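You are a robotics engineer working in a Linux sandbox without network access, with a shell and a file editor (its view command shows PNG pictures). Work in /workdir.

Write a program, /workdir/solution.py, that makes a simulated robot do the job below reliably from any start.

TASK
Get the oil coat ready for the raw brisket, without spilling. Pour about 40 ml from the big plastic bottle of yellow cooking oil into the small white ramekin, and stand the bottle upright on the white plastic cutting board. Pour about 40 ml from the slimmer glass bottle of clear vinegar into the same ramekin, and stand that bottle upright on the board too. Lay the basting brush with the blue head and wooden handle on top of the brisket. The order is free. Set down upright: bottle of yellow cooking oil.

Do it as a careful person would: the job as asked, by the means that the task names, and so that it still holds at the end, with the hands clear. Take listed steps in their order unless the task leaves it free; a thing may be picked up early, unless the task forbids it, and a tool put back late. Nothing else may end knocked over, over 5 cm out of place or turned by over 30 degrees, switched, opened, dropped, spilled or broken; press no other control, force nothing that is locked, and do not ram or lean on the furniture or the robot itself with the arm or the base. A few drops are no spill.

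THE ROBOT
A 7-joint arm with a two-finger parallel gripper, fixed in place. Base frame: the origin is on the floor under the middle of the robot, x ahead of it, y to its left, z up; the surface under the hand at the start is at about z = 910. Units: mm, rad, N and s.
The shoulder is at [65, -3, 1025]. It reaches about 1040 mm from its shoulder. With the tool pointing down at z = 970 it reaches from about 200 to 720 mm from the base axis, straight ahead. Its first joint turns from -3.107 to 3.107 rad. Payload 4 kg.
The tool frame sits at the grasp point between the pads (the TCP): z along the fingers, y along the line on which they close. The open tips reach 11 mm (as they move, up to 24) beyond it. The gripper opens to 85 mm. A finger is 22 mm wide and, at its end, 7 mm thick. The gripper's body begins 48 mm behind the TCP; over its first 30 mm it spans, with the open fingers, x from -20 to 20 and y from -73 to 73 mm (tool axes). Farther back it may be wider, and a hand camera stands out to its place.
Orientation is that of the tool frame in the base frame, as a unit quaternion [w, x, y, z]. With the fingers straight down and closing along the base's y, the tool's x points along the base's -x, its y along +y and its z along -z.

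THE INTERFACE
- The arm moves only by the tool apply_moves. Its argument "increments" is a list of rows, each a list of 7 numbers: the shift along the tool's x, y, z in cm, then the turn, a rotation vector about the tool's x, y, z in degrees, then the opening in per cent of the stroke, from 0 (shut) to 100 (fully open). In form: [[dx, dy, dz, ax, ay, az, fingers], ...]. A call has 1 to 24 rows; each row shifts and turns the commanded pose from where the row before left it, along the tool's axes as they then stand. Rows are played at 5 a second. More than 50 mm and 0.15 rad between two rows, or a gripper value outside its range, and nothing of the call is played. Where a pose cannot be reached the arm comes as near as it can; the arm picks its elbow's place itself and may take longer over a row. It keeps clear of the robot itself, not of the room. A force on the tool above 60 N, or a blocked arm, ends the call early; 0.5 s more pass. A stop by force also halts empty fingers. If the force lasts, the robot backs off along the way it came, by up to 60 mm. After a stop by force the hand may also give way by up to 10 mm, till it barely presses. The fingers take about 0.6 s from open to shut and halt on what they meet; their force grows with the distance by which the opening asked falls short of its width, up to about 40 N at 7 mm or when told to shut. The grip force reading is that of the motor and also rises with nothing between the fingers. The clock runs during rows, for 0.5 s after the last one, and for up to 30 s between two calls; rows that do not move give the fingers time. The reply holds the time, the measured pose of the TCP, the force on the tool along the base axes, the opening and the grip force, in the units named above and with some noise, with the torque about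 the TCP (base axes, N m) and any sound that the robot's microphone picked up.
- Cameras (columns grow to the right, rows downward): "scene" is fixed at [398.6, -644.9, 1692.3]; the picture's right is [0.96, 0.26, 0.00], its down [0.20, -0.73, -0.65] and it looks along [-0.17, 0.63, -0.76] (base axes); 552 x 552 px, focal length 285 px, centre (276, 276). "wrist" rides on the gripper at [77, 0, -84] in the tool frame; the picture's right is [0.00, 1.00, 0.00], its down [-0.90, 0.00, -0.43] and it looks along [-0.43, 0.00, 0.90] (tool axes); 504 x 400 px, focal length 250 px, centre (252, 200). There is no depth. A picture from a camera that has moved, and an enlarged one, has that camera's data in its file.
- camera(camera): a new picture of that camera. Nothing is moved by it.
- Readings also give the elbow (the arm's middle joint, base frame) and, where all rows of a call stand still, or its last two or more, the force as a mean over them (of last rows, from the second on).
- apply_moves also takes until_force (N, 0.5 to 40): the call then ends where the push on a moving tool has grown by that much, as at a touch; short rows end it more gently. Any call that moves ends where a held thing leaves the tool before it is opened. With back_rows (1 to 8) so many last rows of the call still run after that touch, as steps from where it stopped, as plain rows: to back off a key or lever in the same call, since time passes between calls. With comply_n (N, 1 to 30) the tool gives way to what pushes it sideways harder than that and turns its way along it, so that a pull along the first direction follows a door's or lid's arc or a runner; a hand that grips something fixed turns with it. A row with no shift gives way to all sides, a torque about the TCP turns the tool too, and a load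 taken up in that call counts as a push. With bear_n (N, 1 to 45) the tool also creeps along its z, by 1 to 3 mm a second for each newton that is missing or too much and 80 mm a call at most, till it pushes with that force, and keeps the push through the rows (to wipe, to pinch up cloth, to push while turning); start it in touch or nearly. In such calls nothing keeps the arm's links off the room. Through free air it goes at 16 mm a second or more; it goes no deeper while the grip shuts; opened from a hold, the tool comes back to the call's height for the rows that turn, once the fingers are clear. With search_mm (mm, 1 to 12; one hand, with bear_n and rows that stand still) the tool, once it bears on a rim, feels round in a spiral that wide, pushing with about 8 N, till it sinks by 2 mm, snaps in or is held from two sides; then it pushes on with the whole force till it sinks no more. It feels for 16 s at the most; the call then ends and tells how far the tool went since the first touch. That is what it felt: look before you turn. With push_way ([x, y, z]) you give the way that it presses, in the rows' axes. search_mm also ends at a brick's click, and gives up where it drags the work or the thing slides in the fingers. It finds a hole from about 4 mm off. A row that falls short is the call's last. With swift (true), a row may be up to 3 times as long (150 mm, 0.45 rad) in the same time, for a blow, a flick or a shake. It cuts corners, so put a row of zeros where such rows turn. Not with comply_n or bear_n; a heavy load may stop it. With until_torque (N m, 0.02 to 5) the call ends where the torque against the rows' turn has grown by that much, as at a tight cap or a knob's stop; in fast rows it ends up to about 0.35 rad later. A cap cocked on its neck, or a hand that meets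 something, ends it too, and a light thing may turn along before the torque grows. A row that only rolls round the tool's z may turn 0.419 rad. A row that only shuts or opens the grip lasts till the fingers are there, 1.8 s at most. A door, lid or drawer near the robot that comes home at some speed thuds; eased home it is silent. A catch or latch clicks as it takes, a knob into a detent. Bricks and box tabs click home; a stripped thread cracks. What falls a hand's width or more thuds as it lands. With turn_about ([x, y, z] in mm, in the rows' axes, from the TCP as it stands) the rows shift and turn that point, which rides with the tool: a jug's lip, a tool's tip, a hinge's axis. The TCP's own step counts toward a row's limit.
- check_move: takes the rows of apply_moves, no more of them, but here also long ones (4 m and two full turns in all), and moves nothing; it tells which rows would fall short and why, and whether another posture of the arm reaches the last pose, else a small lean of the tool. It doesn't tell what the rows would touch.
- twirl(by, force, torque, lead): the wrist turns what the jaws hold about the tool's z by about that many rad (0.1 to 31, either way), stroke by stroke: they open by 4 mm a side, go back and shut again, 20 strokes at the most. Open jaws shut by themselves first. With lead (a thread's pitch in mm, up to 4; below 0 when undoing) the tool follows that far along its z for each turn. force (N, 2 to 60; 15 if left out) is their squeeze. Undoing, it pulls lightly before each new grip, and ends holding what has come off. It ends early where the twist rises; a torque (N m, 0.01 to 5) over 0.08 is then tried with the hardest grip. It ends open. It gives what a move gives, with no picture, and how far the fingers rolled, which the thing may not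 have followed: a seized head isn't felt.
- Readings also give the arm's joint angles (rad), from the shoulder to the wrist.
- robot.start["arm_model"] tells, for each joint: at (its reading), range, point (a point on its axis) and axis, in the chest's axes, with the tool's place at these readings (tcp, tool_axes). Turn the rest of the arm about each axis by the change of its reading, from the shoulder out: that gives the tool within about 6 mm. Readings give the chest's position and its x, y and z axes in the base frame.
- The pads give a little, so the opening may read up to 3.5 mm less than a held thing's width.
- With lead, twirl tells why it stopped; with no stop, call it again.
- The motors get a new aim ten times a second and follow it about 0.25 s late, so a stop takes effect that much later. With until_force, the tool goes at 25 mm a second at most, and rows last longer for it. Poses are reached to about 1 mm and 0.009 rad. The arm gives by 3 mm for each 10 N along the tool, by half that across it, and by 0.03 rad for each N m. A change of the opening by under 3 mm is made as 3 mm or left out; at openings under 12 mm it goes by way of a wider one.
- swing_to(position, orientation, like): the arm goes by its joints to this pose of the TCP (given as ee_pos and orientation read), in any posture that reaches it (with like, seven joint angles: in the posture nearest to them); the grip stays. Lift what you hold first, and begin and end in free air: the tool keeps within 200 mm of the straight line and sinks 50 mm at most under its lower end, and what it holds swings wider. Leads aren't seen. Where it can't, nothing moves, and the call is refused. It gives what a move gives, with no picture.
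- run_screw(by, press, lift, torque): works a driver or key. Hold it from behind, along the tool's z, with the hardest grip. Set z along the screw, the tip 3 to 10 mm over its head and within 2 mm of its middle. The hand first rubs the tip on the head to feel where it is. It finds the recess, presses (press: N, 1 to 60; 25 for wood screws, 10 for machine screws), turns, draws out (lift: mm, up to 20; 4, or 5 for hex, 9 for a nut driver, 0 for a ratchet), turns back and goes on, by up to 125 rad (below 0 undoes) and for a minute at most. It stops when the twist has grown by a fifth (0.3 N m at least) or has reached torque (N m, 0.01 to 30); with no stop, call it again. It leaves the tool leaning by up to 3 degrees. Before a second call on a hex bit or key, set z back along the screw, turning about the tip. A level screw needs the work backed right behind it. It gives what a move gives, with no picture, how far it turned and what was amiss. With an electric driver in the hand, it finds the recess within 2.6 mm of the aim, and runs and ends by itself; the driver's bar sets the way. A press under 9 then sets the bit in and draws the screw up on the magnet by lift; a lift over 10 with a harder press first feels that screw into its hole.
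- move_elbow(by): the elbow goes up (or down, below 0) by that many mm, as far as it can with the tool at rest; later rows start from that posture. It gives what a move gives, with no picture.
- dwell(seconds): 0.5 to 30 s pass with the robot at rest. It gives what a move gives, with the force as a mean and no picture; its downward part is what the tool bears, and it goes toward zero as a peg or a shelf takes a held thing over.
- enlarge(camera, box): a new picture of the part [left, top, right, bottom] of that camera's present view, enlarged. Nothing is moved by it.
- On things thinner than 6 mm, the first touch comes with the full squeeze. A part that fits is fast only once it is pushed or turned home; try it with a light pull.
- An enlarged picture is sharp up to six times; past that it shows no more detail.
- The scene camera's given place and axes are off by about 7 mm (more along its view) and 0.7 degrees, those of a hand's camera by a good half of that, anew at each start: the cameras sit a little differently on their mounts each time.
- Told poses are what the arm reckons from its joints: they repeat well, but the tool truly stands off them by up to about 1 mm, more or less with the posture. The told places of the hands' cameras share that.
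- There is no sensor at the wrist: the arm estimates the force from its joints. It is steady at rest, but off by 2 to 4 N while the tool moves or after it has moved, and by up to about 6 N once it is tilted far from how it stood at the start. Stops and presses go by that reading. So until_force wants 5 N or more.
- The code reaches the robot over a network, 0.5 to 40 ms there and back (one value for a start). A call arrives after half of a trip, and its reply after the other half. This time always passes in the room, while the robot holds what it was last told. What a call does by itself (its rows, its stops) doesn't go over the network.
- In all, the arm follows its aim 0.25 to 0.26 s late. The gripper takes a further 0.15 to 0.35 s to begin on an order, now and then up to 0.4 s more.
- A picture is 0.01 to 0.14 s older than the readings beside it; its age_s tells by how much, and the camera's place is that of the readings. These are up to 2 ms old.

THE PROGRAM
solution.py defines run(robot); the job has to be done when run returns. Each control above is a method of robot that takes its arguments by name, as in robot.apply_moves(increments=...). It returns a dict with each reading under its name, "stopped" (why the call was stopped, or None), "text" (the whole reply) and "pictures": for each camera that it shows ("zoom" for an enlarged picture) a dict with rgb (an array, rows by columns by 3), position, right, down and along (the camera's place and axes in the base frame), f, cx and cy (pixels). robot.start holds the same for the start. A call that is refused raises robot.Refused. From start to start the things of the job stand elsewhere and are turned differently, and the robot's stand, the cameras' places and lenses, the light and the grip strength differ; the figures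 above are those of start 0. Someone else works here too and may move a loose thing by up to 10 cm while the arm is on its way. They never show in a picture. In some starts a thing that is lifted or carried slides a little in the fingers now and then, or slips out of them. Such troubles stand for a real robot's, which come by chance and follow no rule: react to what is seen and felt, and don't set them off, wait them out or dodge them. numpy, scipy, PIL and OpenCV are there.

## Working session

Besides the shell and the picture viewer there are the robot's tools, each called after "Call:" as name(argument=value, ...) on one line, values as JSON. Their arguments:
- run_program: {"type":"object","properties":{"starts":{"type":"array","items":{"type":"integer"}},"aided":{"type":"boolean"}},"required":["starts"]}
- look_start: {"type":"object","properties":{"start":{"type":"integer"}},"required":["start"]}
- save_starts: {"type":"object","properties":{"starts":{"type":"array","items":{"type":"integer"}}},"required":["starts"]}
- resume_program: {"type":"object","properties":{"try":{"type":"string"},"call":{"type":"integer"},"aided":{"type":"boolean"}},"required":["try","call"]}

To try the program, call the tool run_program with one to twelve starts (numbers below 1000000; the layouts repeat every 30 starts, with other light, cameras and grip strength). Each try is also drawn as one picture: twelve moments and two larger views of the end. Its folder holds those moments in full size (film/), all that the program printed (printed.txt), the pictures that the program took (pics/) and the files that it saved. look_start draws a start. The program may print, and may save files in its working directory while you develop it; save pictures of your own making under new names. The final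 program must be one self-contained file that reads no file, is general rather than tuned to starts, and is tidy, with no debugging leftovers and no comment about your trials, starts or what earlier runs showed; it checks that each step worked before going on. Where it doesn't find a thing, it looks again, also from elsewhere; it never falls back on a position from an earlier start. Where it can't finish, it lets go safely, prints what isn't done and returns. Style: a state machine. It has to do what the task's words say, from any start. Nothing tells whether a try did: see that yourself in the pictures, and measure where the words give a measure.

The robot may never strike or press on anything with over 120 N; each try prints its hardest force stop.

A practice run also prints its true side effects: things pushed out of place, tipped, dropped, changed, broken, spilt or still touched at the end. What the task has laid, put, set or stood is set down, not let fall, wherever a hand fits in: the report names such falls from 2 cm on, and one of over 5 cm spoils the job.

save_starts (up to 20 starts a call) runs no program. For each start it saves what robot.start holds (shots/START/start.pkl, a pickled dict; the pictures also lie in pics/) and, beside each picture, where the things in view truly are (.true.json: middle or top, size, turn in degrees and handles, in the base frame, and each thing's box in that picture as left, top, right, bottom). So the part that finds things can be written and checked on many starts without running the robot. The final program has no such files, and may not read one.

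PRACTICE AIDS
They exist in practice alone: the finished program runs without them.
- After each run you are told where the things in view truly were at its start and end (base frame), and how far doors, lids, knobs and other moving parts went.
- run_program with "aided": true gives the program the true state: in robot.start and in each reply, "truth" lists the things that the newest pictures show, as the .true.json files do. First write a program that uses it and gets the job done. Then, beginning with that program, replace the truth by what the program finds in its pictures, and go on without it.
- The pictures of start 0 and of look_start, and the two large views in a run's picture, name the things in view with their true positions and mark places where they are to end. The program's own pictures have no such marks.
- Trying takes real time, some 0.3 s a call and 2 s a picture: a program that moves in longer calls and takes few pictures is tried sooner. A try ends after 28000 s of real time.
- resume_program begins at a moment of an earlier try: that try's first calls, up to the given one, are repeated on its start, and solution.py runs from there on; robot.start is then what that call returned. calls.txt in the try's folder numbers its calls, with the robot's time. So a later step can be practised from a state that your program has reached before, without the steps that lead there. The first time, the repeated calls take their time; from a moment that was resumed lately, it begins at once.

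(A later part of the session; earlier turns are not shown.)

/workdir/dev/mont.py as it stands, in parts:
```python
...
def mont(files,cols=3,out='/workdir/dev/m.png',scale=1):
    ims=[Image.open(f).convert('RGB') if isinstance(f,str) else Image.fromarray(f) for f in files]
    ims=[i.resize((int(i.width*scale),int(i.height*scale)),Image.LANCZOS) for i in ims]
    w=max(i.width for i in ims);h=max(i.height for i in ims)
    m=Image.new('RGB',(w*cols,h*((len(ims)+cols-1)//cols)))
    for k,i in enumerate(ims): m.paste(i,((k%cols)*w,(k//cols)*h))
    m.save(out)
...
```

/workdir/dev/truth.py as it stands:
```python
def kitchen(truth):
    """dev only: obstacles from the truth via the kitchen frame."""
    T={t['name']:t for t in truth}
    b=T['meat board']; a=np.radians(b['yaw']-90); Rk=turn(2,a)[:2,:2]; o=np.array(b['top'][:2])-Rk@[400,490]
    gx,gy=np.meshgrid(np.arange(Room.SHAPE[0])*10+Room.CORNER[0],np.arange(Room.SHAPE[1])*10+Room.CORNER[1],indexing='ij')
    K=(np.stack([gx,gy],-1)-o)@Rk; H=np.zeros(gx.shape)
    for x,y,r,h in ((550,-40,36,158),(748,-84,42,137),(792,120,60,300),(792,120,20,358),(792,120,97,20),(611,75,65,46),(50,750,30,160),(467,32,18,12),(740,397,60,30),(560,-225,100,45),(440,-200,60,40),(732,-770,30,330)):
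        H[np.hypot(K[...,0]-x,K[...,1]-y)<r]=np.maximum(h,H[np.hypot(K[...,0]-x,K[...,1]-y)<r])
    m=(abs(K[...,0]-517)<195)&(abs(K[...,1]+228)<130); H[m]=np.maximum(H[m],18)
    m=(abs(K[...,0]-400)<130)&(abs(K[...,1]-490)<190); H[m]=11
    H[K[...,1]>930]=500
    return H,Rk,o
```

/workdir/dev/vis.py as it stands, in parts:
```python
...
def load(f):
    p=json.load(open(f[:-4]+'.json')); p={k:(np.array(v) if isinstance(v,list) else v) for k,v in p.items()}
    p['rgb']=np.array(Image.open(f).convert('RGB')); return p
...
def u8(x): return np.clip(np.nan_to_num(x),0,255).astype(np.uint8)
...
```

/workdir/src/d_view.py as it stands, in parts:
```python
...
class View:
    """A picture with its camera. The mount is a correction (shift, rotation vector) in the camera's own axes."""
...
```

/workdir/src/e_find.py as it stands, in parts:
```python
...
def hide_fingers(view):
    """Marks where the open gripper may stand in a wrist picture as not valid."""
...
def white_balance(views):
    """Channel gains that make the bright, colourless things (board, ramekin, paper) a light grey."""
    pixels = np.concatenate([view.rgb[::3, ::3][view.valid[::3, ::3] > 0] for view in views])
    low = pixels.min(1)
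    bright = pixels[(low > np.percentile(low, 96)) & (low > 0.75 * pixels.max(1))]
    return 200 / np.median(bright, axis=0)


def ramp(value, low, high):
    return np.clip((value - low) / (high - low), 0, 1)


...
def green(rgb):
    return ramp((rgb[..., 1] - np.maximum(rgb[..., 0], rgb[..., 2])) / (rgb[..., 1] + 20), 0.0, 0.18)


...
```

View /workdir/runs/018_start3/film.png

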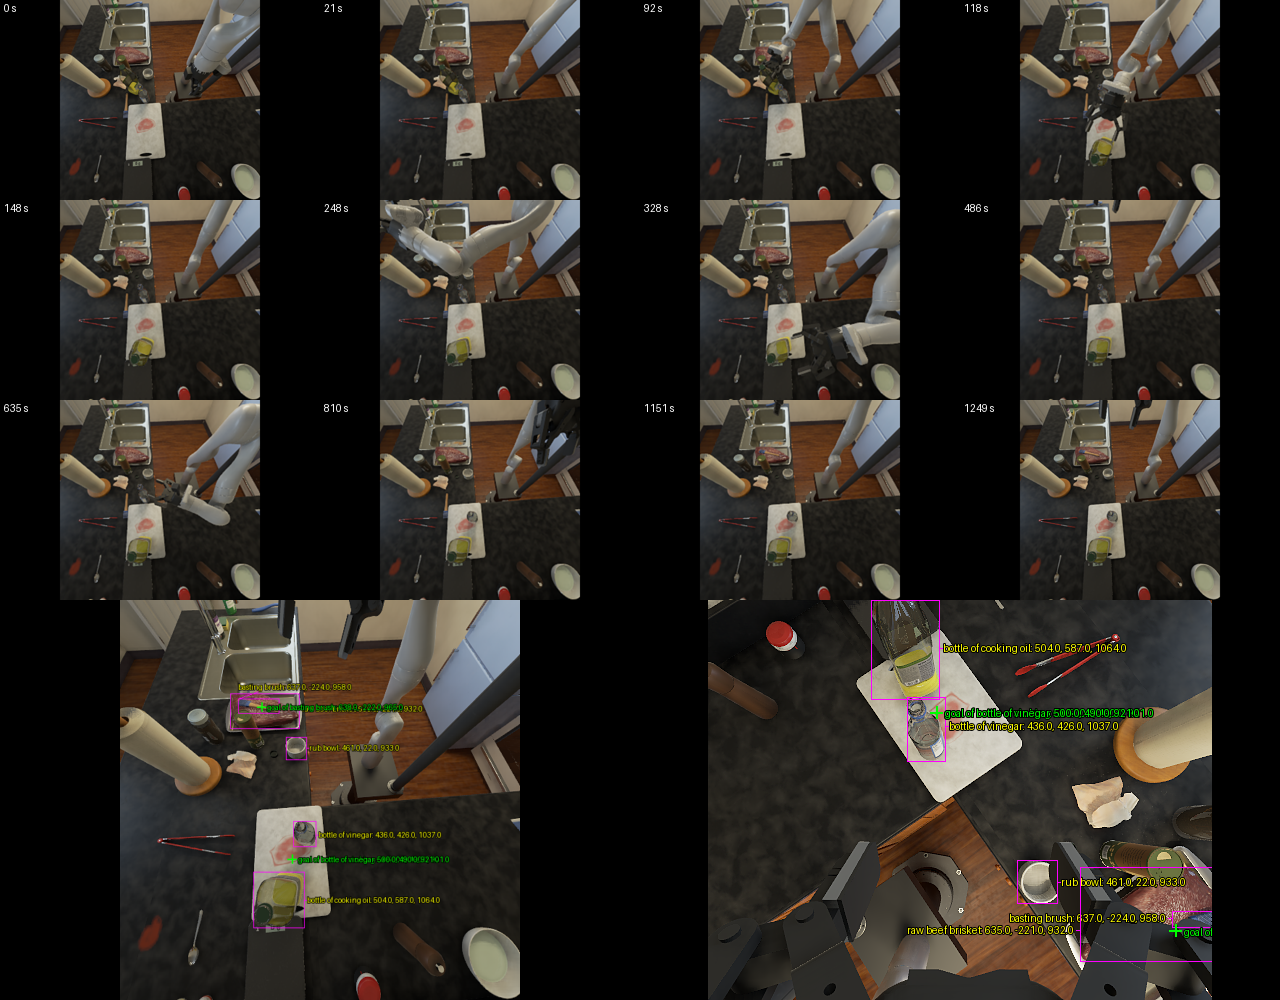

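```bash
cd /workdir && ls runs/018_start3/pics | head -70 | tr '\n' ' '; echo; grep -n camera runs/018_start3/calls.txt | head -40; grep -v "find_\|mount\|swing\|errors" runs/018_start3/log.txt | sed -n '85,200p' | cut -c1-220
```

```text
000_scene.json 000_scene.png 000_wrist.json 000_wrist.png 004_wrist.json 004_wrist.png 006_wrist.json 006_wrist.png 008_wrist.json 008_wrist.png 011_wrist.json 011_wrist.png 013_wrist.json 013_wrist.png 015_wrist.json 015_wrist.png 018_wrist.json 018_wrist.png 020_wrist.json 020_wrist.png 022_wrist.json 022_wrist.png 025_wrist.json 025_wrist.png 027_wrist.json 027_wrist.png 029_wrist.json 029_wrist.png 032_wrist.json 032_wrist.png 034_wrist.json 034_wrist.png 036_wrist.json 036_wrist.png 039_wrist.json 039_wrist.png 041_wrist.json 041_wrist.png 043_wrist.json 043_wrist.png 046_wrist.json 046_wrist.png 048_wrist.json 048_wrist.png 051_wrist.json 051_wrist.png 053_wrist.json 053_wrist.png 055_wrist.json 055_wrist.png 061_wrist.json 061_wrist.png 063_wrist.json 063_wrist.png 066_wrist.json 066_wrist.png 071_wrist.json 071_wrist.png 079_wrist.json 079_wrist.png 082_wrist.json 082_wrist.png 084_wrist.json 084_wrist.png 086_wrist.json 086_wrist.png 088_wrist.json 088_wrist.png 091_wrist.json 091_wrist.png 
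3:3 5.5 s camera
5:5 7.2 s camera
7:7 8.9 s camera
9:9 10.7 s camera
11:11 12.4 s camera
13:13 14.2 s camera
15:15 16.0 s camera
17:17 17.7 s camera
19:19 19.4 s camera
21:21 21.2 s camera
23:23 22.9 s camera
25:25 24.7 s camera
27:27 28.1 s camera
29:29 29.8 s camera
31:31 31.6 s camera
33:33 33.3 s camera
35:35 35.1 s camera
37:37 36.9 s camera
39:39 38.6 s camera
41:41 40.4 s camera
43:43 81.0 s camera
45:45 83.0 s camera
47:47 84.6 s camera
51:51 91.5 s camera
53:53 92.9 s camera
55:55 98.4 s camera
59:59 108.1 s camera
65:65 117.9 s camera
67:67 125.8 s camera
69:69 127.6 s camera
71:71 129.3 s camera
73:73 131.2 s camera
75:75 132.9 s camera
77:77 134.7 s camera
79:79 136.4 s camera
81:81 138.2 s camera
83:83 139.9 s camera
85:85 141.7 s camera
87:87 143.4 s camera
89:89 145.2 s camera
   pour az [-60.   0.] -1 112.0 gap [31.3] legs 2 cpu 0.1
   grip oil -10.0 pour cpu 0.6
== grasp 513.6 cpu 161
   ring None vs truth None
!! grasp Trouble('the oil does not stand where it was expected') 548.5
== recover 548.5 cpu 162
   fingers 100 gap 85.3 tcp [ 406.6  594.1 1246.8] t 549.7
== survey 554.1 cpu 162
== choose 600.2 cpu 173
   grip vinegar -30.0 park cpu 0.0
== grasp 600.2 cpu 185
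   ring [ 0.  -1.  -1.8] vs truth [ 0.   1.6 -0.3]
   ring [0.8 0.6 0. ] vs truth [ 0.   2.2 -0.3]
   ring [0.7 0.2 0. ] vs truth [ 0.   2.4 -0.3]
   fingers 0 gap 65.5 tcp [ 488.8  261.1 1036.4] t 642.0
   hold ring [90.9 -0.4  0. ] bias [ 1.6  2.7 -0. ] gap 65.5 mid [-9.6  0.  -0. ] true (array([-9.5, -0.9, -0. ]), 1)
== stand 643.4 cpu 186
   stand [433.2 425.4 921. ] -20.0 legs 2 cpu 0.2
   hold ring [91.6 -0.5 -0. ] bias [ 1.6  2.7 -0. ] gap 65.5 mid [-8.9  0.   0. ] true (array([-9.7, -0.5,  1. ]), 1)
   touch [ 433.6  425.8 1047.4] [-1.3  0.3 -7.3]
   fingers 100 gap 85.3 tcp [ 433.6  425.8 1047.4] t 651.9
   TRUTH bottle of vinegar [ 434.  426. 1067.] -> [ 435.  428. 1037.] tilt 0 at 656.2
   ring [ 0.  -0.4  0.6] vs truth [ 0.   2.7 -0.2]
== choose 656.2 cpu 186
   pour az [-35.   0.] 1 100.0 gap [27.] legs 1 cpu 0.0
   grip vinegar -20.0 pour cpu 0.6
== grasp 656.2 cpu 186
   ring [0.  0.5 0. ] vs truth [ 0.   3.2 -0.1]
   ring [ 0.6 -1.3  0. ] vs truth [ 0.   1.9 -0.1]
   ring [ 0.6 -0.1  0. ] vs truth [ 0.   1.8 -0.1]
   fingers 0 gap 65.5 tcp [ 434.6  425.9 1047.8] t 665.6
   hold ring [90.2 -0.4  0. ] bias [1.7 2.6 0. ] gap 65.5 mid [-10.3   0.   -0. ] true (array([-10.2,   0.1,  -0.4]), 0)
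== pour 667.0 cpu 187
   pour az [-30.   0.] 1 100.0 gap [27.3] legs 1 cpu 0.0
   hold ring [90.6 -0.5 -0. ] bias [1.7 2.6 0. ] gap 65.5 mid [-9.8  0.1  0. ] true (array([-11. ,  -1.1,   0.1]), 52)
   ramekin [0. 0. 0.] 0.0 vs truth [-0.2 -1.5]
!! pour Trouble('the ramekin is not where it was expected') 673.4
== recover 673.4 cpu 187
== stand 673.4 cpu 187
   stand [433.2 425.4 921. ] -20.0 legs 1 cpu 0.2
   hold ring [90.3 -0.3  0. ] bias [1.7 2.6 0. ] gap 65.5 mid [-10.2   0.   -0. ] true (array([-9.8, -0.5, -0.5]), 1)
   touch [ 434.1  425.1 1047.5] [ 0.   1.1 -7.6]
   fingers 100 gap 85.3 tcp [ 433.6  425.1 1047.6] t 683.8
   TRUTH bottle of vinegar [ 433.  426. 1067.] -> [ 434.  427. 1037.] tilt 0 at 688.1
   ring [0.  0.7 0.7] vs truth [0.  2.5 0.5]
== survey 688.1 cpu 188
== choose 737.1 cpu 196
   pour az [-30.   0.] 1 100.0 gap [27.3] legs 2 cpu 0.1
   grip vinegar -20.0 pour cpu 0.6
== grasp 737.1 cpu 208
   ring [ 0.   2.7 -1.2] vs truth [ 0.   1.9 -0.5]
   ring [ 0.9 -0.4  0. ] vs truth [ 0.   1.5 -0.5]
   ring [ 1.1 -0.2  0. ] vs truth [ 0.   1.3 -0.5]
   fingers 0 gap 65.1 tcp [ 433.4  426.5 1047.5] t 775.1
   hold ring [90.5 -0.4 -0. ] bias [ 1.3  1.6 -0. ] gap 65.1 mid [-10.   0.   0.] true (array([-10.2,  -0.4,   0.7]), 0)
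== pour 776.5 cpu 208
   pour az [-30.   0.] 1 100.0 gap [27.3] legs 2 cpu 0.1
   hold ring [91.3 -0.7  0. ] bias [ 1.3  1.6 -0. ] gap 65.1 mid [-9.2  0.1 -0. ] true (array([-11.4,  -0.1,   0.9]), 52)
   ramekin [0. 0. 0.] 0.0 vs truth [ 0.2 -1.4]
!! pour Trouble('the ramekin is not where it was expected') 782.8
== recover 782.8 cpu 209
== stand 782.8 cpu 209
   stand [433.7 426.3 921. ] -20.0 legs 2 cpu 0.2
   hold ring [90.9 -0.9 -0. ] bias [ 1.3  1.6 -0. ] gap 65.1 mid [-9.6  0.1  0. ] true (array([-9.5, -0.5,  1.2]), 0)
   touch [ 434.4  427.  1047.5] [-2.8 -0.6 -7.2]
   fingers 100 gap 85.3 tcp [ 434.4  427.  1047.5] t 793.2
   TRUTH bottle of vinegar [ 435.  427. 1067.] -> [ 435.  428. 1037.] tilt 0 at 797.5
   ring [0.  0.2 0.3] vs truth [ 0.   2.2 -0.3]
== survey 797.5 cpu 209
== choose 844.1 cpu 219
   pour az [-35.   0.] 1 100.0 gap [26.9] legs 2 cpu 0.1
   grip vinegar -20.0 pour cpu 0.7
== grasp 844.1 cpu 232
   ring [ 0.   1.9 -1.4] vs truth [ 0.   2.4 -1.3]
   ring [ 0.4 -0.9 -0. ] vs truth [ 0.   1.5 -1.3]
   ring [-0.2 -0.3  0. ] vs truth [ 0.   1.2 -1.3]
   fingers 0 gap 65.5 tcp [ 433.3  427.7 1047.4] t 885.7
   hold ring [90.9 -0.3  0. ] bias [0.6 1.4 0. ] gap 65.5 mid [-9.6  0.  -0. ] true (array([-10.2,  -0.3,   2.1]), 0)
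== pour 887.0 cpu 232
   pour az [-35.   0.] 1 100.0 gap [26.9] legs 2 cpu 0.1
   hold ring [91.1 -0.4  0. ] bias [0.6 1.4 0. ] gap 65.5 mid [-9.4  0.  -0. ] true (array([-10.4,  -0.7,   2.4]), 52)
   ramekin [0. 0. 0.] 0.0 vs truth [-0.1 -0.8]
!! pour Trouble('the ramekin is not where it was expected') 894.2
== recover 894.2 cpu 233
== stand 894.2 cpu 233
   stand [432.9 426.5 921. ] -20.0 legs 2 cpu 0.2
   hold ring [90.7 -0.2  0. ] bias [0.6 1.4 0. ] gap 65.5 mid [-9.8  0.  -0. ] true (array([-9.1, -0.6,  1.6]), 0)
   touch [ 433.3  426.4 1047.2] [-0.3  1.4 -5.5]
   fingers 100 gap 85.3 tcp [ 432.9  426.3 1047.5] t 904.8
   TRUTH bottle of vinegar [ 434.  426. 1068.] -> [ 435.  426. 1037.] tilt 0 at 909.2
   ring [0.  1.6 1. ] vs truth [ 0.   1.9 -1.2]
== survey 909.2 cpu 234
== choose 955.1 cpu 242
   pour az [-35.   0.] 1 100.0 gap [27.3] legs 2 cpu 0.1
   grip vinegar -20.0 pour cpu 0.7
== grasp 955.1 cpu 253
   ring [ 0.   1.1 -2.3] vs truth [ 0.   2.  -1.9]
   ring [-0.8 -0.8  0. ] vs truth [ 0.   1.2 -1.9]
   ring [-0.9 -0.2 -0. ] vs truth [ 0.   1.  -1.9]
   fingers 0 gap 65.1 tcp [ 433.4  426.3 1047.4] t 993.0
   hold ring [90.5 -0.2 -0. ] bias [-0.3  1.6  0. ] gap 65.1 mid [-10.   0.   0.] true (array([-10.2,   0.1,   2.2]), 0)
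== pour 994.3 cpu 253
   pour az [-40.   0.] 1 100.0 gap [26.9] legs 2 cpu 0.1
   hold ring [91.2 -0.6 -0. ] bias [-0.3  1.6  0. ] gap 65.1 mid [-9.3  0.1  0. ] true (array([-11. ,  -0.5,   2.6]), 52)
   ramekin [0. 0. 0.] 0.0 vs truth [-0.5 -1.4]
!! pour Trouble('the ramekin is not where it was expected') 1000.9
== recover 1000.9 cpu 254
== stand 1000.9 cpu 254
   stand [433.  425.5 921. ] -20.0 legs 2 cpu 0.1
   hold ring [90.4 -0.  -0. ] bias [-0.3  1.6  0. ] gap 65.1 mid [-10.1   0.    0. ] true (array([-9.6, -0.1,  2.4]), 0)
   touch [ 433.6  426.2 1047.5] [-3.2 -0.7 -5.8]
   fingers 100 gap 85.3 tcp [ 433.6  426.2 1047.4] t 1011.3
   TRUTH bottle of vinegar [ 436.  425. 1067.] -> [ 436.  426. 1037.] tilt 0 at 1015.6
   ring [0.  1.4 0.4] vs truth [ 0.   2.9 -2.3]
== survey 1015.6 cpu 254
== choose 1063.1 cpu 264
```

```bash
cd /workdir && grep -v "find_\|mount\|swing" runs/018_start13/log.txt | cut -c1-220 | head -135
```

```text
== survey 0.0 cpu 1
   errors ('board', array([-2.6, -1. ])) ('ramekin', array([-1.4, -0.2])) ('oil', array([-6. , -3.5])) ('vinegar', array([-1. , -1.5])) ('brush', array([-3., -1.])) brisket (array([ 635.9, -125.4,    2.8]), np.float64(95
== choose 48.4 cpu 13
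   pour az [80.  0.] 1 112.0 gap [31.3] legs 3 cpu 0.2
   grip oil 60.0 pour cpu 0.9
== grasp 48.4 cpu 35
   ring [0.  2.7 2.7] vs truth [ 0.  -0.8 -3.3]
   ring [-2.   0.5 -0. ] vs truth [ 0.  -0.4 -3.3]
   ring [-1.7 -0.4  0. ] vs truth [ 0.  -0.8 -3.3]
   touch [ 574.2  258.5 1120.2] [-0.4 -0.4  1.3]
   fingers 0 gap 82.8 tcp [ 574.   258.1 1120.2] t 98.8
   hold ring [64.5  0.3 -0. ] bias [-1.8 -0.7  0. ] gap 82.8 mid [-67.5  -0.3   0. ] true (array([-67.5,   0. ,   4.1]), 0)
== pour 100.2 cpu 35
   pour az [80.  0.] 1 112.0 gap [31.4] legs 3 cpu 0.2
   hold ring [61.5 -0.7 -0. ] bias [-1.8 -0.7  0. ] gap 81.1 mid [-70.5   0.8   0. ] true (array([-70.4,   0.5,   4. ]), 64)
   ramekin [0. 0. 0.] 0.0 vs truth [-1.4 -0.2]
!! pour Trouble('the ramekin is not where it was expected') 107.5
== recover 107.5 cpu 36
== stand 107.5 cpu 36
   stand [497.3 695.  921. ] 65.0 legs 3 cpu 0.5
   hold ring [60.8 -0.7 -0. ] bias [-1.8 -0.7  0. ] gap 81.1 mid [-71.2   0.8   0. ] true (array([-70.2,   0.6,   3.8]), 1)
   touch [ 496.1  694.1 1134.7] [ 0.  -0.5  1.2]
   fingers 100 gap 85.1 tcp [ 496.7  695.2 1134.7] t 122.5
   TRUTH bottle of cooking oil [ 499.  698. 1096.] -> [ 498.  698. 1064.] tilt 0 at 127.0
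   ring [ 0.  -1.4 -1.7] vs truth [ 0.  -0.8 -4.7]
== survey 127.0 cpu 37
   errors ('board', array([-2.9, -2.6])) ('ramekin', array([-1.7, -0.8])) ('oil', array([ -8., -13.])) ('vinegar', array([-1. , -1.5])) ('brush', array([-3., -4.])) brisket (array([ 634.5, -125.5,    2.8]), np.float64(95
== choose 170.8 cpu 52
   pour az [-45.   0.] -1 112.0 gap [31.3] legs 3 cpu 0.7
   grip oil 65.0 pour cpu 1.5
== grasp 170.8 cpu 74
   ring [ 0.   1.2 11.1] vs truth [ 0.  -0.3 -4.1]
   ring [-2.8  0.8 -0. ] vs truth [ 0.   0.5 -4.1]
   ring [-1.7 -0.2 -0. ] vs truth [ 0.   0.3 -4.1]
   fingers 0 gap 82.8 tcp [ 496.4  693.6 1131.3] t 218.3
   hold ring [64.7 -0.6  0. ] bias [-2.2  0.6 -0. ] gap 82.8 mid [-67.3   0.6  -0. ] true (array([-67.9,  -0. ,   5. ]), 0)
== pour 219.7 cpu 74
   pour az [-45.   0.] -1 112.0 gap [31.3] legs 3 cpu 1.3
!! pour Trouble("the oil's neck is not where it should be in the hand") 234.6
== recover 234.6 cpu 76
== stand 234.6 cpu 76
   stand [497.  693.4 921. ] 25.0 legs 4 cpu 1.4
   hold ring [60.9  3.2  0. ] bias [-2.2  0.6 -0. ] gap 80.4 mid [-71.   -3.7  -0. ] true (array([-71.5,  -1.2,   5.2]), 1)
   touch [ 497.6  693.1 1136.5] [-0.3  0.7  1. ]
   fingers 100 gap 85.1 tcp [ 496.9  692.6 1135.2] t 255.7
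   TRUTH bottle of cooking oil [ 501.  696. 1088.] -> [ 504.  690. 1064.] tilt 0 at 259.4
   ring [0.  6.1 1.2] vs truth [ 0.   0.1 -3.7]
== survey 259.4 cpu 78
   errors ('board', array([-2.6, -2.8])) ('ramekin', array([-1.8, -1. ])) ('oil', array([-11.5, -17.5])) ('vinegar', array([-1., -4.])) ('brush', array([-3., -4.])) brisket (array([ 634.6, -125.7,    2.8]), np.float64(95
== choose 303.5 cpu 88
   pour az [-45.   0.] -1 112.0 gap [31.3] legs 2 cpu 3.2
   grip oil 25.0 pour cpu 3.8
== grasp 303.5 cpu 109
   ring [  0.  -10.3  12.2] vs truth [ 0.   0.9 -5.5]
!! grasp Trouble('the oil does not stand where it was expected') 342.2
== recover 342.2 cpu 110
   fingers 100 gap 85.1 tcp [ 406.3  633.2 1247.4] t 343.3
== survey 346.8 cpu 110
   errors ('board', array([-2.4, -2. ])) ('ramekin', array([-1.7, -0.8])) ('oil', array([ -9. , -12.5])) ('vinegar', array([-1. , -1.5])) ('brush', array([-3., -4.])) brisket (array([ 635.3, -125.9,    2.8]), np.float64(
== choose 391.6 cpu 124
   pour az [-45.   0.] -1 112.0 gap [31.3] legs 5 cpu 1.1
   grip oil 25.0 pour cpu 1.7
== grasp 391.6 cpu 147
   ring [ 0.  -7.1  8.1] vs truth [ 0.   0.7 -5.2]
   ring [-2.7  0.2 -0. ] vs truth [ 0.   0.9 -5.2]
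   ring [-2.   0.2  0. ] vs truth [ 0.   1.1 -5.2]
   fingers 0 gap 82.8 tcp [ 499.4  687.3 1131.1] t 440.6
   hold ring [64.8 -0.2 -0. ] bias [-2.2  1.  -0. ] gap 82.8 mid [-67.2   0.2   0. ] true (array([-67.1,   0.3,   5.2]), 0)
== pour 442.0 cpu 147
   pour az [-45.   0.] -1 112.0 gap [31.3] legs 4 cpu 0.7
!! pour Trouble("the oil's neck is not where it should be in the hand") 454.1
== recover 454.1 cpu 149
== stand 454.1 cpu 149
   stand [543.6 641.  921. ] -5.0 legs 3 cpu 1.6
   hold ring [54.8  4.6 -0. ] bias [-2.2  1.  -0. ] gap 78.1 mid [-76.8  -6.4   0. ] true (array([-75.5,  -3.2,   6.7]), 4)
   touch [ 544.4  641.  1149.1] [-0.2  0.1  2.3]
   fingers 100 gap 85.1 tcp [ 544.1  640.8 1148.9] t 471.2
   TRUTH bottle of cooking oil [ 551.  644. 1085.] -> [ 548.  632. 1064.] tilt 0 at 475.0
   ring None vs truth None
!! stand Trouble('the oil does not stand where it was expected') 475.0
== recover 475.0 cpu 150
   fingers 100 gap 85.1 tcp [ 449.2  650.3 1245.9] t 476.1
== survey 478.7 cpu 150
   errors ('board', array([-2.3, -3.7])) ('ramekin', array([-1.9, -1.5])) ('oil', array([-10.5, -12. ])) ('vinegar', array([-1., -4.])) ('brush', array([-3., -4.])) brisket (array([ 633.5, -126.2,    2.8]), np.float64(95
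== choose 524.2 cpu 163
   pour az [-45.   0.] -1 112.0 gap [31.3] legs 3 cpu 2.2
   grip oil -5.0 pour cpu 3.0
== grasp 524.2 cpu 181
   ring [  0.  -12.4   1.2] vs truth [ 0.   0.3 -8.4]
   ring None vs truth None
!! grasp Trouble('the oil does not stand where it was expected') 565.2
== recover 565.2 cpu 181
   fingers 100 gap 85.1 tcp [ 444.8  639.1 1166.9] t 566.4
== survey 571.7 cpu 181
   errors ('board', array([-2.8, -2.8])) ('ramekin', array([-1.9, -0.9])) ('oil', array([ -8., -12.])) ('vinegar', array([-1. , -1.5])) ('brush', array([-3., -4.])) brisket (array([ 634.3, -125.8,    2.8]), np.float64(95
== choose 619.3 cpu 191
   grip vinegar -25.0 park cpu 0.0
== grasp 619.3 cpu 204
   ring [ 0.  -2.4 -4.5] vs truth [ 0.  -0.7 -4.8]
   ring [-3.4  1.4  0. ] vs truth [ 0.   0.8 -4.8]
   ring [-3.2 -0.   0. ] vs truth [ 0.   0.8 -4.8]
   fingers 0 gap 64.8 tcp [ 441.9  315.4 1036.2] t 660.1
   hold ring [91.6 -0.7  0. ] bias [-3.2  1.2  0. ] gap 64.8 mid [-8.9  0.1 -0. ] true (array([-10.1,  -0.5,   4.6]), 0)
== stand 661.4 cpu 204
   stand [430.2 714.2 921. ] 25.0 legs 2 cpu 0.3
   hold ring [92.2  0.8  0. ] bias [-3.2  1.2  0. ] gap 64.8 mid [-8.3 -0.1 -0. ] true (array([-9.5, -0.2,  4.1]), 0)
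   touch [ 431.   714.  1047.1] [-0.7  0.8 -1.2]
   fingers 100 gap 85.1 tcp [ 431.  714. 1047.] t 675.7
   TRUTH bottle of vinegar [ 434.  716. 1068.] -> [ 435.  716. 1037.] tilt 0 at 680.0
   ring [ 0.   1.2 -0.4] vs truth [ 0.   0.9 -5.6]
== choose 680.0 cpu 205
   pour az [-20.   0.] 1 100.0 gap [24.7] legs 3 cpu 0.2
   grip vinegar 25.0 pour cpu 0.8
== grasp 680.0 cpu 206
   ring [0.  0.1 1. ] vs truth [ 0.   1.  -4.6]
   ring [-2.8  0.7  0. ] vs truth [ 0.   1.7 -4.6]
   ring [-2.6 -0.2  0. ] vs truth [ 0.   1.5 -4.6]
   fingers 0 gap 64.8 tcp [ 431.4  713.2 1047.8] t 689.2
!! grasp Trouble('the vinegar has slid in the fingers') 691.2
== recover 691.2 cpu 206
== stand 691.2 cpu 206
   stand [430.2 714.2 921. ] 25.0 legs 1 cpu 0.1
   touch [ 430.5  714.1 1077. ] [-0.5 -0.1 -0.6]
   fingers 100 gap 85.1 tcp [ 430.5  714.1 1077.1] t 695.5
   ring [0.  0.7 0.4] vs truth [ 0.   0.3 -4.8]
== survey 700.2 cpu 206
   errors ('board', array([-2.3, -1.9])) ('ramekin', array([-1.4, -0.7])) ('oil', array([-8. , -9.5])) ('vinegar', array([-2.5, -3.5])) ('brush', array([-3., -1.])) brisket (array([ 635.5, -125.7,    2.8]), np.float64(95
== choose 744.6 cpu 215
   pour az [-5.  0.] 1 100.0 gap [27.3] legs 2 cpu 0.1
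   grip vinegar 45.0 pour cpu 0.7
== grasp 744.6 cpu 227
   ring [ 0.  -0.3  0.4] vs truth [ 0.   0.4 -3.8]
   ring [-1.5  0.7 -0. ] vs truth [ 0.   1.  -3.8]
   ring [-1.6  0.1 -0. ] vs truth [ 0.   1.2 -3.8]
   fingers 0 gap 65.2 tcp [ 433.   712.1 1047.7] t 780.6
```

```bash
cd /workdir && cat dev/vis.py dev/mont.py; python3 dev/mont.py 3 1 runs/018_start3/pics/0{51,53,55,61,63,66}_wrist.png; grep -n "" runs/018_start13/calls.txt | awk -F' ' '$2>685 && $2<702' | cut -c1-200
```

```text
import sys,pickle,json,time,glob,os
from PIL import Image
for f in ('src/a_head.py','src/b_plan.py','src/c_arm.py','src/d_view.py','src/e_find.py','src/f_job.py','dev/truth.py'):
    if os.path.exists('/workdir/'+f): exec(compile(open('/workdir/'+f).read(),f,'exec'))
sys.path.insert(0,'/workdir/dev'); from mont import mont
np.set_printoptions(precision=2,suppress=True,linewidth=200)
def load(f):
    p=json.load(open(f[:-4]+'.json')); p={k:(np.array(v) if isinstance(v,list) else v) for k,v in p.items()}
    p['rgb']=np.array(Image.open(f).convert('RGB')); return p
def truth_of(s): return {t['name']:t for t in json.load(open(f'/workdir/shots/{s%30}/pics/000_scene.true.json'))['things']}
def u8(x): return np.clip(np.nan_to_num(x),0,255).astype(np.uint8)
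DBG={}
RUNS={int(r.split('start')[1]):r for r in sorted(glob.glob('/workdir/runs/01[67]_start*'))}; RUNS=dict(sorted(RUNS.items()))
def survey_pics(s): return [load(f) for f in sorted(glob.glob(RUNS[s]+'/pics/*wrist.png'))[1:17]]
NM={'oil':'bottle of cooking oil','vinegar':'bottle of vinegar','ramekin':'rub bowl','brush':'basting brush','brisket':'raw beef brisket','board':'meat board'}
import sys
from PIL import Image
def mont(files,cols=3,out='/workdir/dev/m.png',scale=1):
    ims=[Image.open(f).convert('RGB') if isinstance(f,str) else Image.fromarray(f) for f in files]
    ims=[i.resize((int(i.width*scale),int(i.height*scale)),Image.LANCZOS) for i in ims]
    w=max(i.width for i in ims);h=max(i.height for i in ims)
    m=Image.new('RGB',(w*cols,h*((len(ims)+cols-1)//cols)))
    for k,i in enumerate(ims): m.paste(i,((k%cols)*w,(k//cols)*h))
    m.save(out)
if __name__=='__main__': mont(sys.argv[3:],int(sys.argv[1]),scale=float(sys.argv[2]))
362:362 685.9 s apply_moves
363:363 685.9 s camera
364:364 687.5 s apply_moves
365:365 689.2 s apply_moves
366:366 689.2 s camera
367:367 691.2 s apply_moves
368:368 691.2 s camera
369:369 692.1 s apply_moves
370:370 692.1 s camera
371:371 692.8 s apply_moves
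372:372 694.0 s apply_moves
373:373 695.5 s apply_moves
374:374 700.2 s apply_moves
375:375 700.2 s camera
```

View /workdir/dev/m.png

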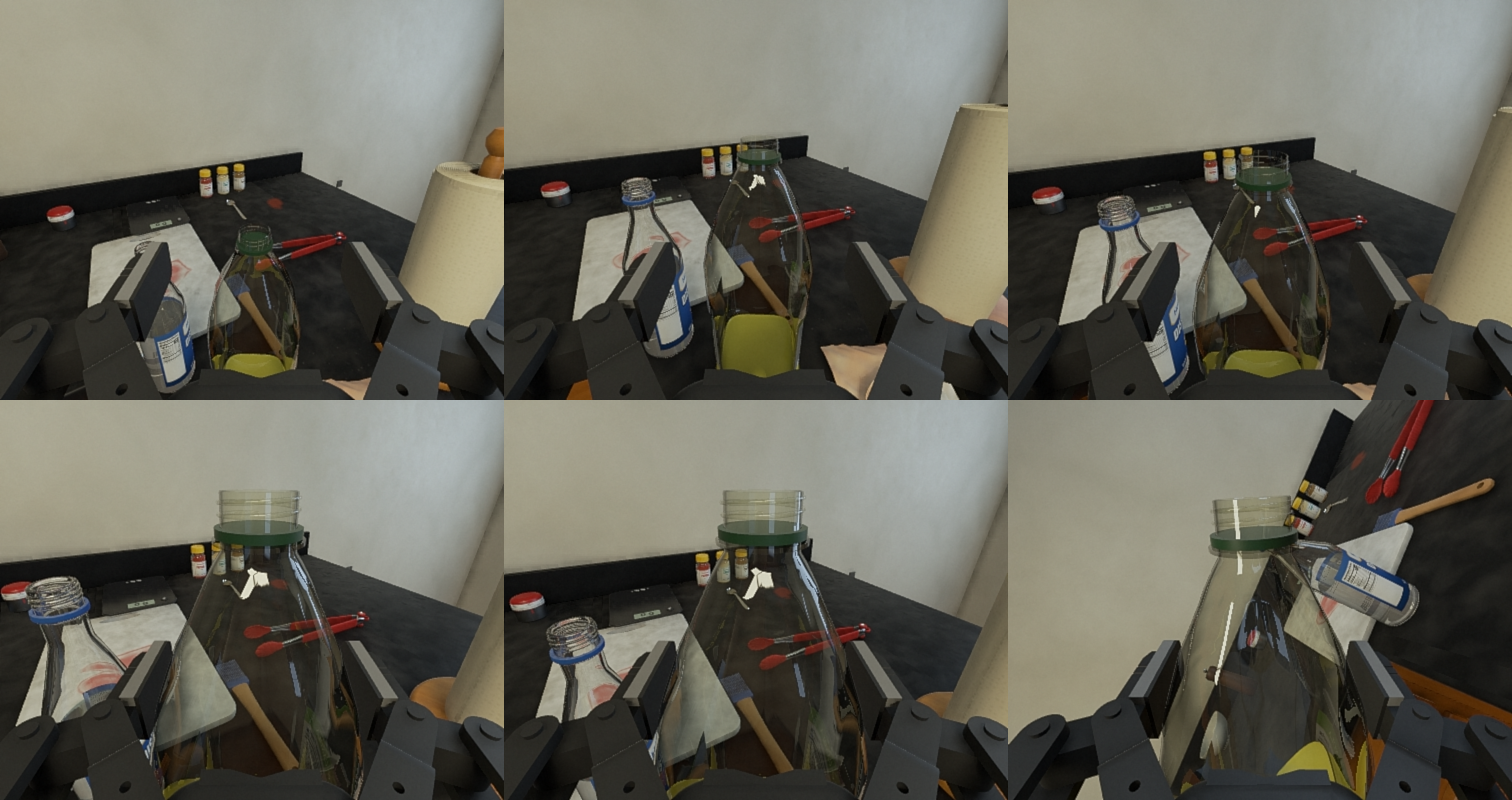

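```bash
cd /workdir && ls runs/014_start9/pics/*wrist.png | wc -l; ls runs/014_start3/pics/*wrist.png | wc -l; f=($(ls runs/014_start9/pics/*wrist.png)); g=($(ls runs/014_start3/pics/*wrist.png)); python3 dev/mont.py 3 1 ${f[4]} ${f[6]} ${f[-3]} ${g[4]} ${g[6]} ${g[-3]}; cat runs/014_start9/printed.txt | head -30 | cut -c1-200
```

```text
18
18
swing 13.6 [-0.01, -0.0, -0.0, 0.0, 0.0, 0.0, -0.0]
swing 15.8 [-0.01, -0.0, -0.02, 0.0, 0.01, 0.01, -0.0]
standoff 15.8 in tool [-103.8   -0.1   94.9] tilt 0 gap 85.3 F [ 2.9 -1.8  3.6] dq [-0.01, -0.0, -0.02, 0.0, 0.01, 0.01, -0.0] err [-0.1  0.1 -0.2]
True 209.4000000000001
at 21.7 in tool [-66.4   0.7   0. ] tilt 0 gap 85.5 F [ 2.8 -1.1  5.5] dq [-0.06, 0.0, -0.08, -0.0, 0.02, 0.04, -0.01] err [0. 0. 0.]
shut 23.2 in tool [-68.    0.6   1.4] tilt 0 gap 83.2 F [ 1.2 -1.9  4.4] dq [-0.06, -0.0, -0.08, -0.0, 0.02, 0.04, -0.01] err [ 0.1 -0.4  1.6]
lift 24.6 in tool [-67.9   0.5   1.5] tilt 0 gap 83.2 F [ 2.1 -3.5 -1.5] dq [-0.06, -0.0, -0.09, -0.0, 0.03, 0.04, -0.01] err [ 1.1 -0.4  1.5]
1.2217304763960306 1 100.0
ready 29.8 in tool [-72.9   5.2   1.6] tilt 58 gap 81.2 F [ 2.  -0.9  0.5] dq [0.15, -0.0, 0.2, -0.0, 0.01, -0.1, 0.06] err [ 0.7 -0.5  1.3]
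dry 31.9 in tool [-72.4   6.6   1.1] tilt 84 gap 81.2 F [ 1.7 -1.8  2. ] dq [0.19, 0.01, 0.26, 0.01, 0.01, -0.16, 0.09] err [ 0.3 -0.3  1.7]
91.0 32.7 [ 2.2 -1.   0.6]
    33.7 [2.48, -0.85, -0.05] [-0.92, 0.07, 0.75] [-0.681, 0.785, 0.267, 2.391, 2.103, -1.726, -1.478] 81.2
    34.7 [2.48, -0.85, -0.07] [-0.91, 0.06, 0.76] [-0.681, 0.785, 0.267, 2.391, 2.103, -1.726, -1.478] 81.2
92.0 35.4 [ 1.3 -1.7  0. ]
    36.4 [1.9, -2.1, -0.04] [-0.88, 0.02, 0.75] [-0.679, 0.787, 0.271, 2.393, 2.105, -1.726, -1.492] 81.2
    37.5 [1.9, -2.11, -0.05] [-0.89, 0.03, 0.75] [-0.679, 0.787, 0.271, 2.393, 2.105, -1.726, -1.492] 81.2
93.0 38.2 [ 2.5 -2.2 -1.4]
    39.2 [3.54, -2.36, -1.76] [-0.65, 0.01, 0.96] [-0.677, 0.787, 0.272, 2.391, 2.103, -1.728, -1.511] 81.2
    40.2 [3.54, -2.36, -1.75] [-0.64, 0.01, 0.97] [-0.677, 0.787, 0.272, 2.391, 2.103, -1.728, -1.511] 81.2
94.0 40.9 [ 2.  -3.4 -0.9]
    41.9 [2.09, -3.42, -0.92] [-0.76, 0.03, 0.85] [-0.674, 0.782, 0.278, 2.391, 2.103, -1.73, -1.529] 81.2
    42.9 [2.1, -3.44, -0.91] [-0.79, 0.06, 0.86] [-0.674, 0.782, 0.278, 2.391, 2.103, -1.73, -1.529] 81.2
95.0 43.6 [ 4.3 -1.7 -1.4]
    44.7 [4.25, -1.66, -1.23] [-0.75, 0.0, 1.04] [-0.672, 0.784, 0.279, 2.391, 2.103, -1.731, -1.548] 81.2
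    45.7 [4.25, -1.65, -1.23] [-0.75, 0.0, 1.04] [-0.672, 0.784, 0.279, 2.391, 2.103, -1.731, -1.548] 81.2
96.0 46.4 [ 3.7 -2.4 -1.8]
    47.4 [3.9, -2.46, -2.16] [-0.67, -0.06, 1.01] [-0.67, 0.784, 0.283, 2.393, 2.105, -1.731, -1.562] 81.2
    48.4 [3.87, -2.47, -2.18] [-0.69, -0.06, 1.01] [-0.67, 0.784, 0.283, 2.393, 2.105, -1.731, -1.562] 81.2
97.0 49.1 [ 2.6 -2.2 -1.5]
    50.1 [2.56, -2.21, -1.6] [-0.76, -0.01, 0.85] [-0.67, 0.791, 0.283, 2.393, 2.105, -1.735, -1.571] 81.2
```

View /workdir/dev/m.png

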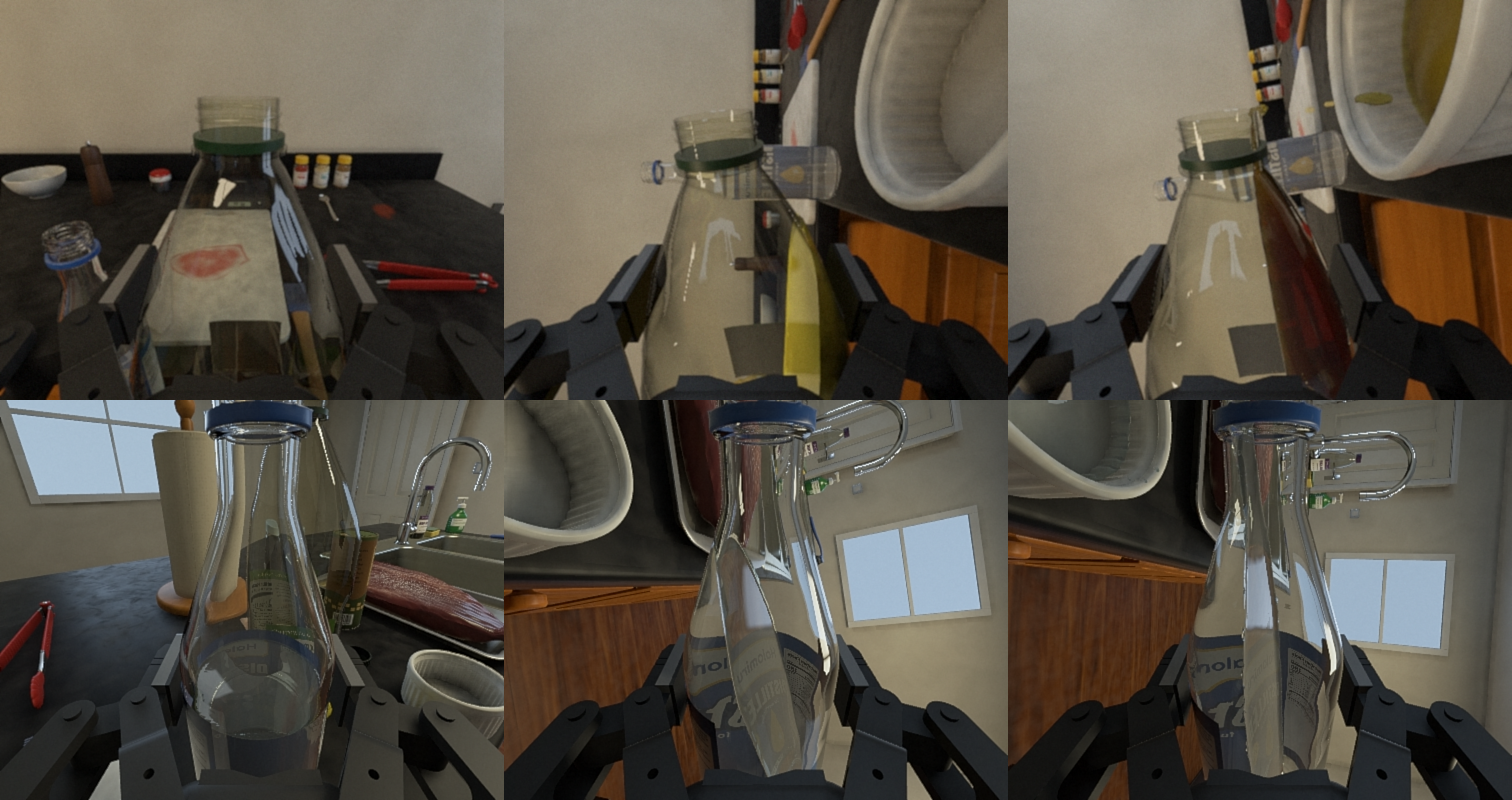

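```bash
cd /workdir && cat > dev/picat.py <<'E'
import sys,glob
def cams(run):
    t=[float(l.split()[1]) for l in open(run+'/calls.txt') if l.split()[-1]=='camera']
    f=sorted(glob.glob(run+'/pics/*.png'),key=lambda f:int(f.split('/')[-1].split('_')[0]))[2:]
    assert len(t)==len(f),(len(t),len(f))
    return list(zip(t,f))
def picat(run,t): return min(cams(run),key=lambda c:abs(c[0]-t))[1]
if __name__=='__main__': print(*[picat(sys.argv[1],float(t)) for t in sys.argv[2:]])
E
python3 dev/mont.py 3 1 $(python3 dev/picat.py runs/018_start3 370.3 461.2) $(python3 dev/picat.py runs/018_start13 233 453 689.2 691.2)
```

```text
(no output)
```

View /workdir/dev/m.png

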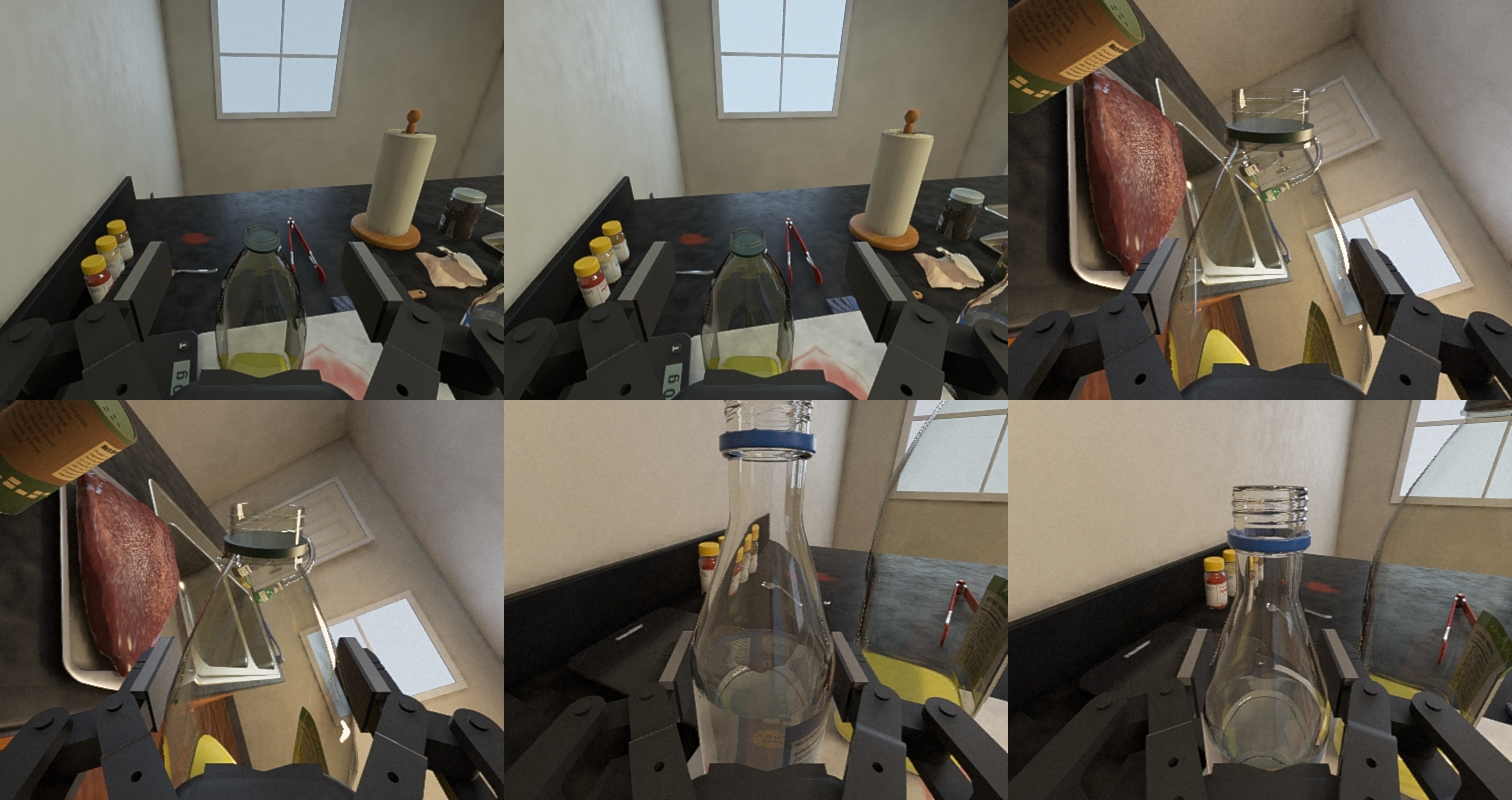

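```bash
cd /workdir && cat > dev/t10.py <<'E'
exec(open('/workdir/dev/vis.py').read())
from picat import cams,picat
import re
D=[]
for run in ('runs/018_start3','runs/018_start13'):
    C=cams(run); bal=white_balance([hide_fingers(View(load(f))) for t,f in C[:20]]); print(bal)
    L=open(run+'/log.txt').read().split('\n')
    st=[(l.split()[1],float(l.split()[2])) for l in L if l.startswith('== ')]
    oil=None; k=0
    marks=[]
    for l in L:
        if l.startswith('   grip '): b=l.split()[1]
        if l.startswith('== '): marks.append((l.split()[1],float(l.split()[2]),b if marks and len(marks)>1 else None))
    for (n,t0,b),(_,t1,_) in zip(marks,marks[1:]):
        if b=='oil' and n in('grasp','pour','stand'):
            for t,f in C:
                if t0+.2<t<=t1+.15: D.append((f,bal,n,t))
print(len(D))
pickle.dump(D,open('dev/ringset.pkl','wb'))
def teal(rgb):
    r,g,b=np.moveaxis(rgb+8,-1,0)
    return ramp(g/r,1.0,1.25)*ramp(b/g,1.2,1.03)*ramp(g,170,120)
ims=[]
for f,bal,n,t in D[::2]:
    v=View(load(f),balance=bal); c=v.rgb[80:280,190:330]
    ims.append(np.vstack([u8(c*1.2),np.dstack([u8(255*green(c))]*3),np.dstack([u8(255*teal(c))]*3)]))
mont(ims,13,scale=0.8)
E
python3 dev/t10.py
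```

```text
[1.01 1.01 1.08]
[0.96 1.03 1.12]
53
```

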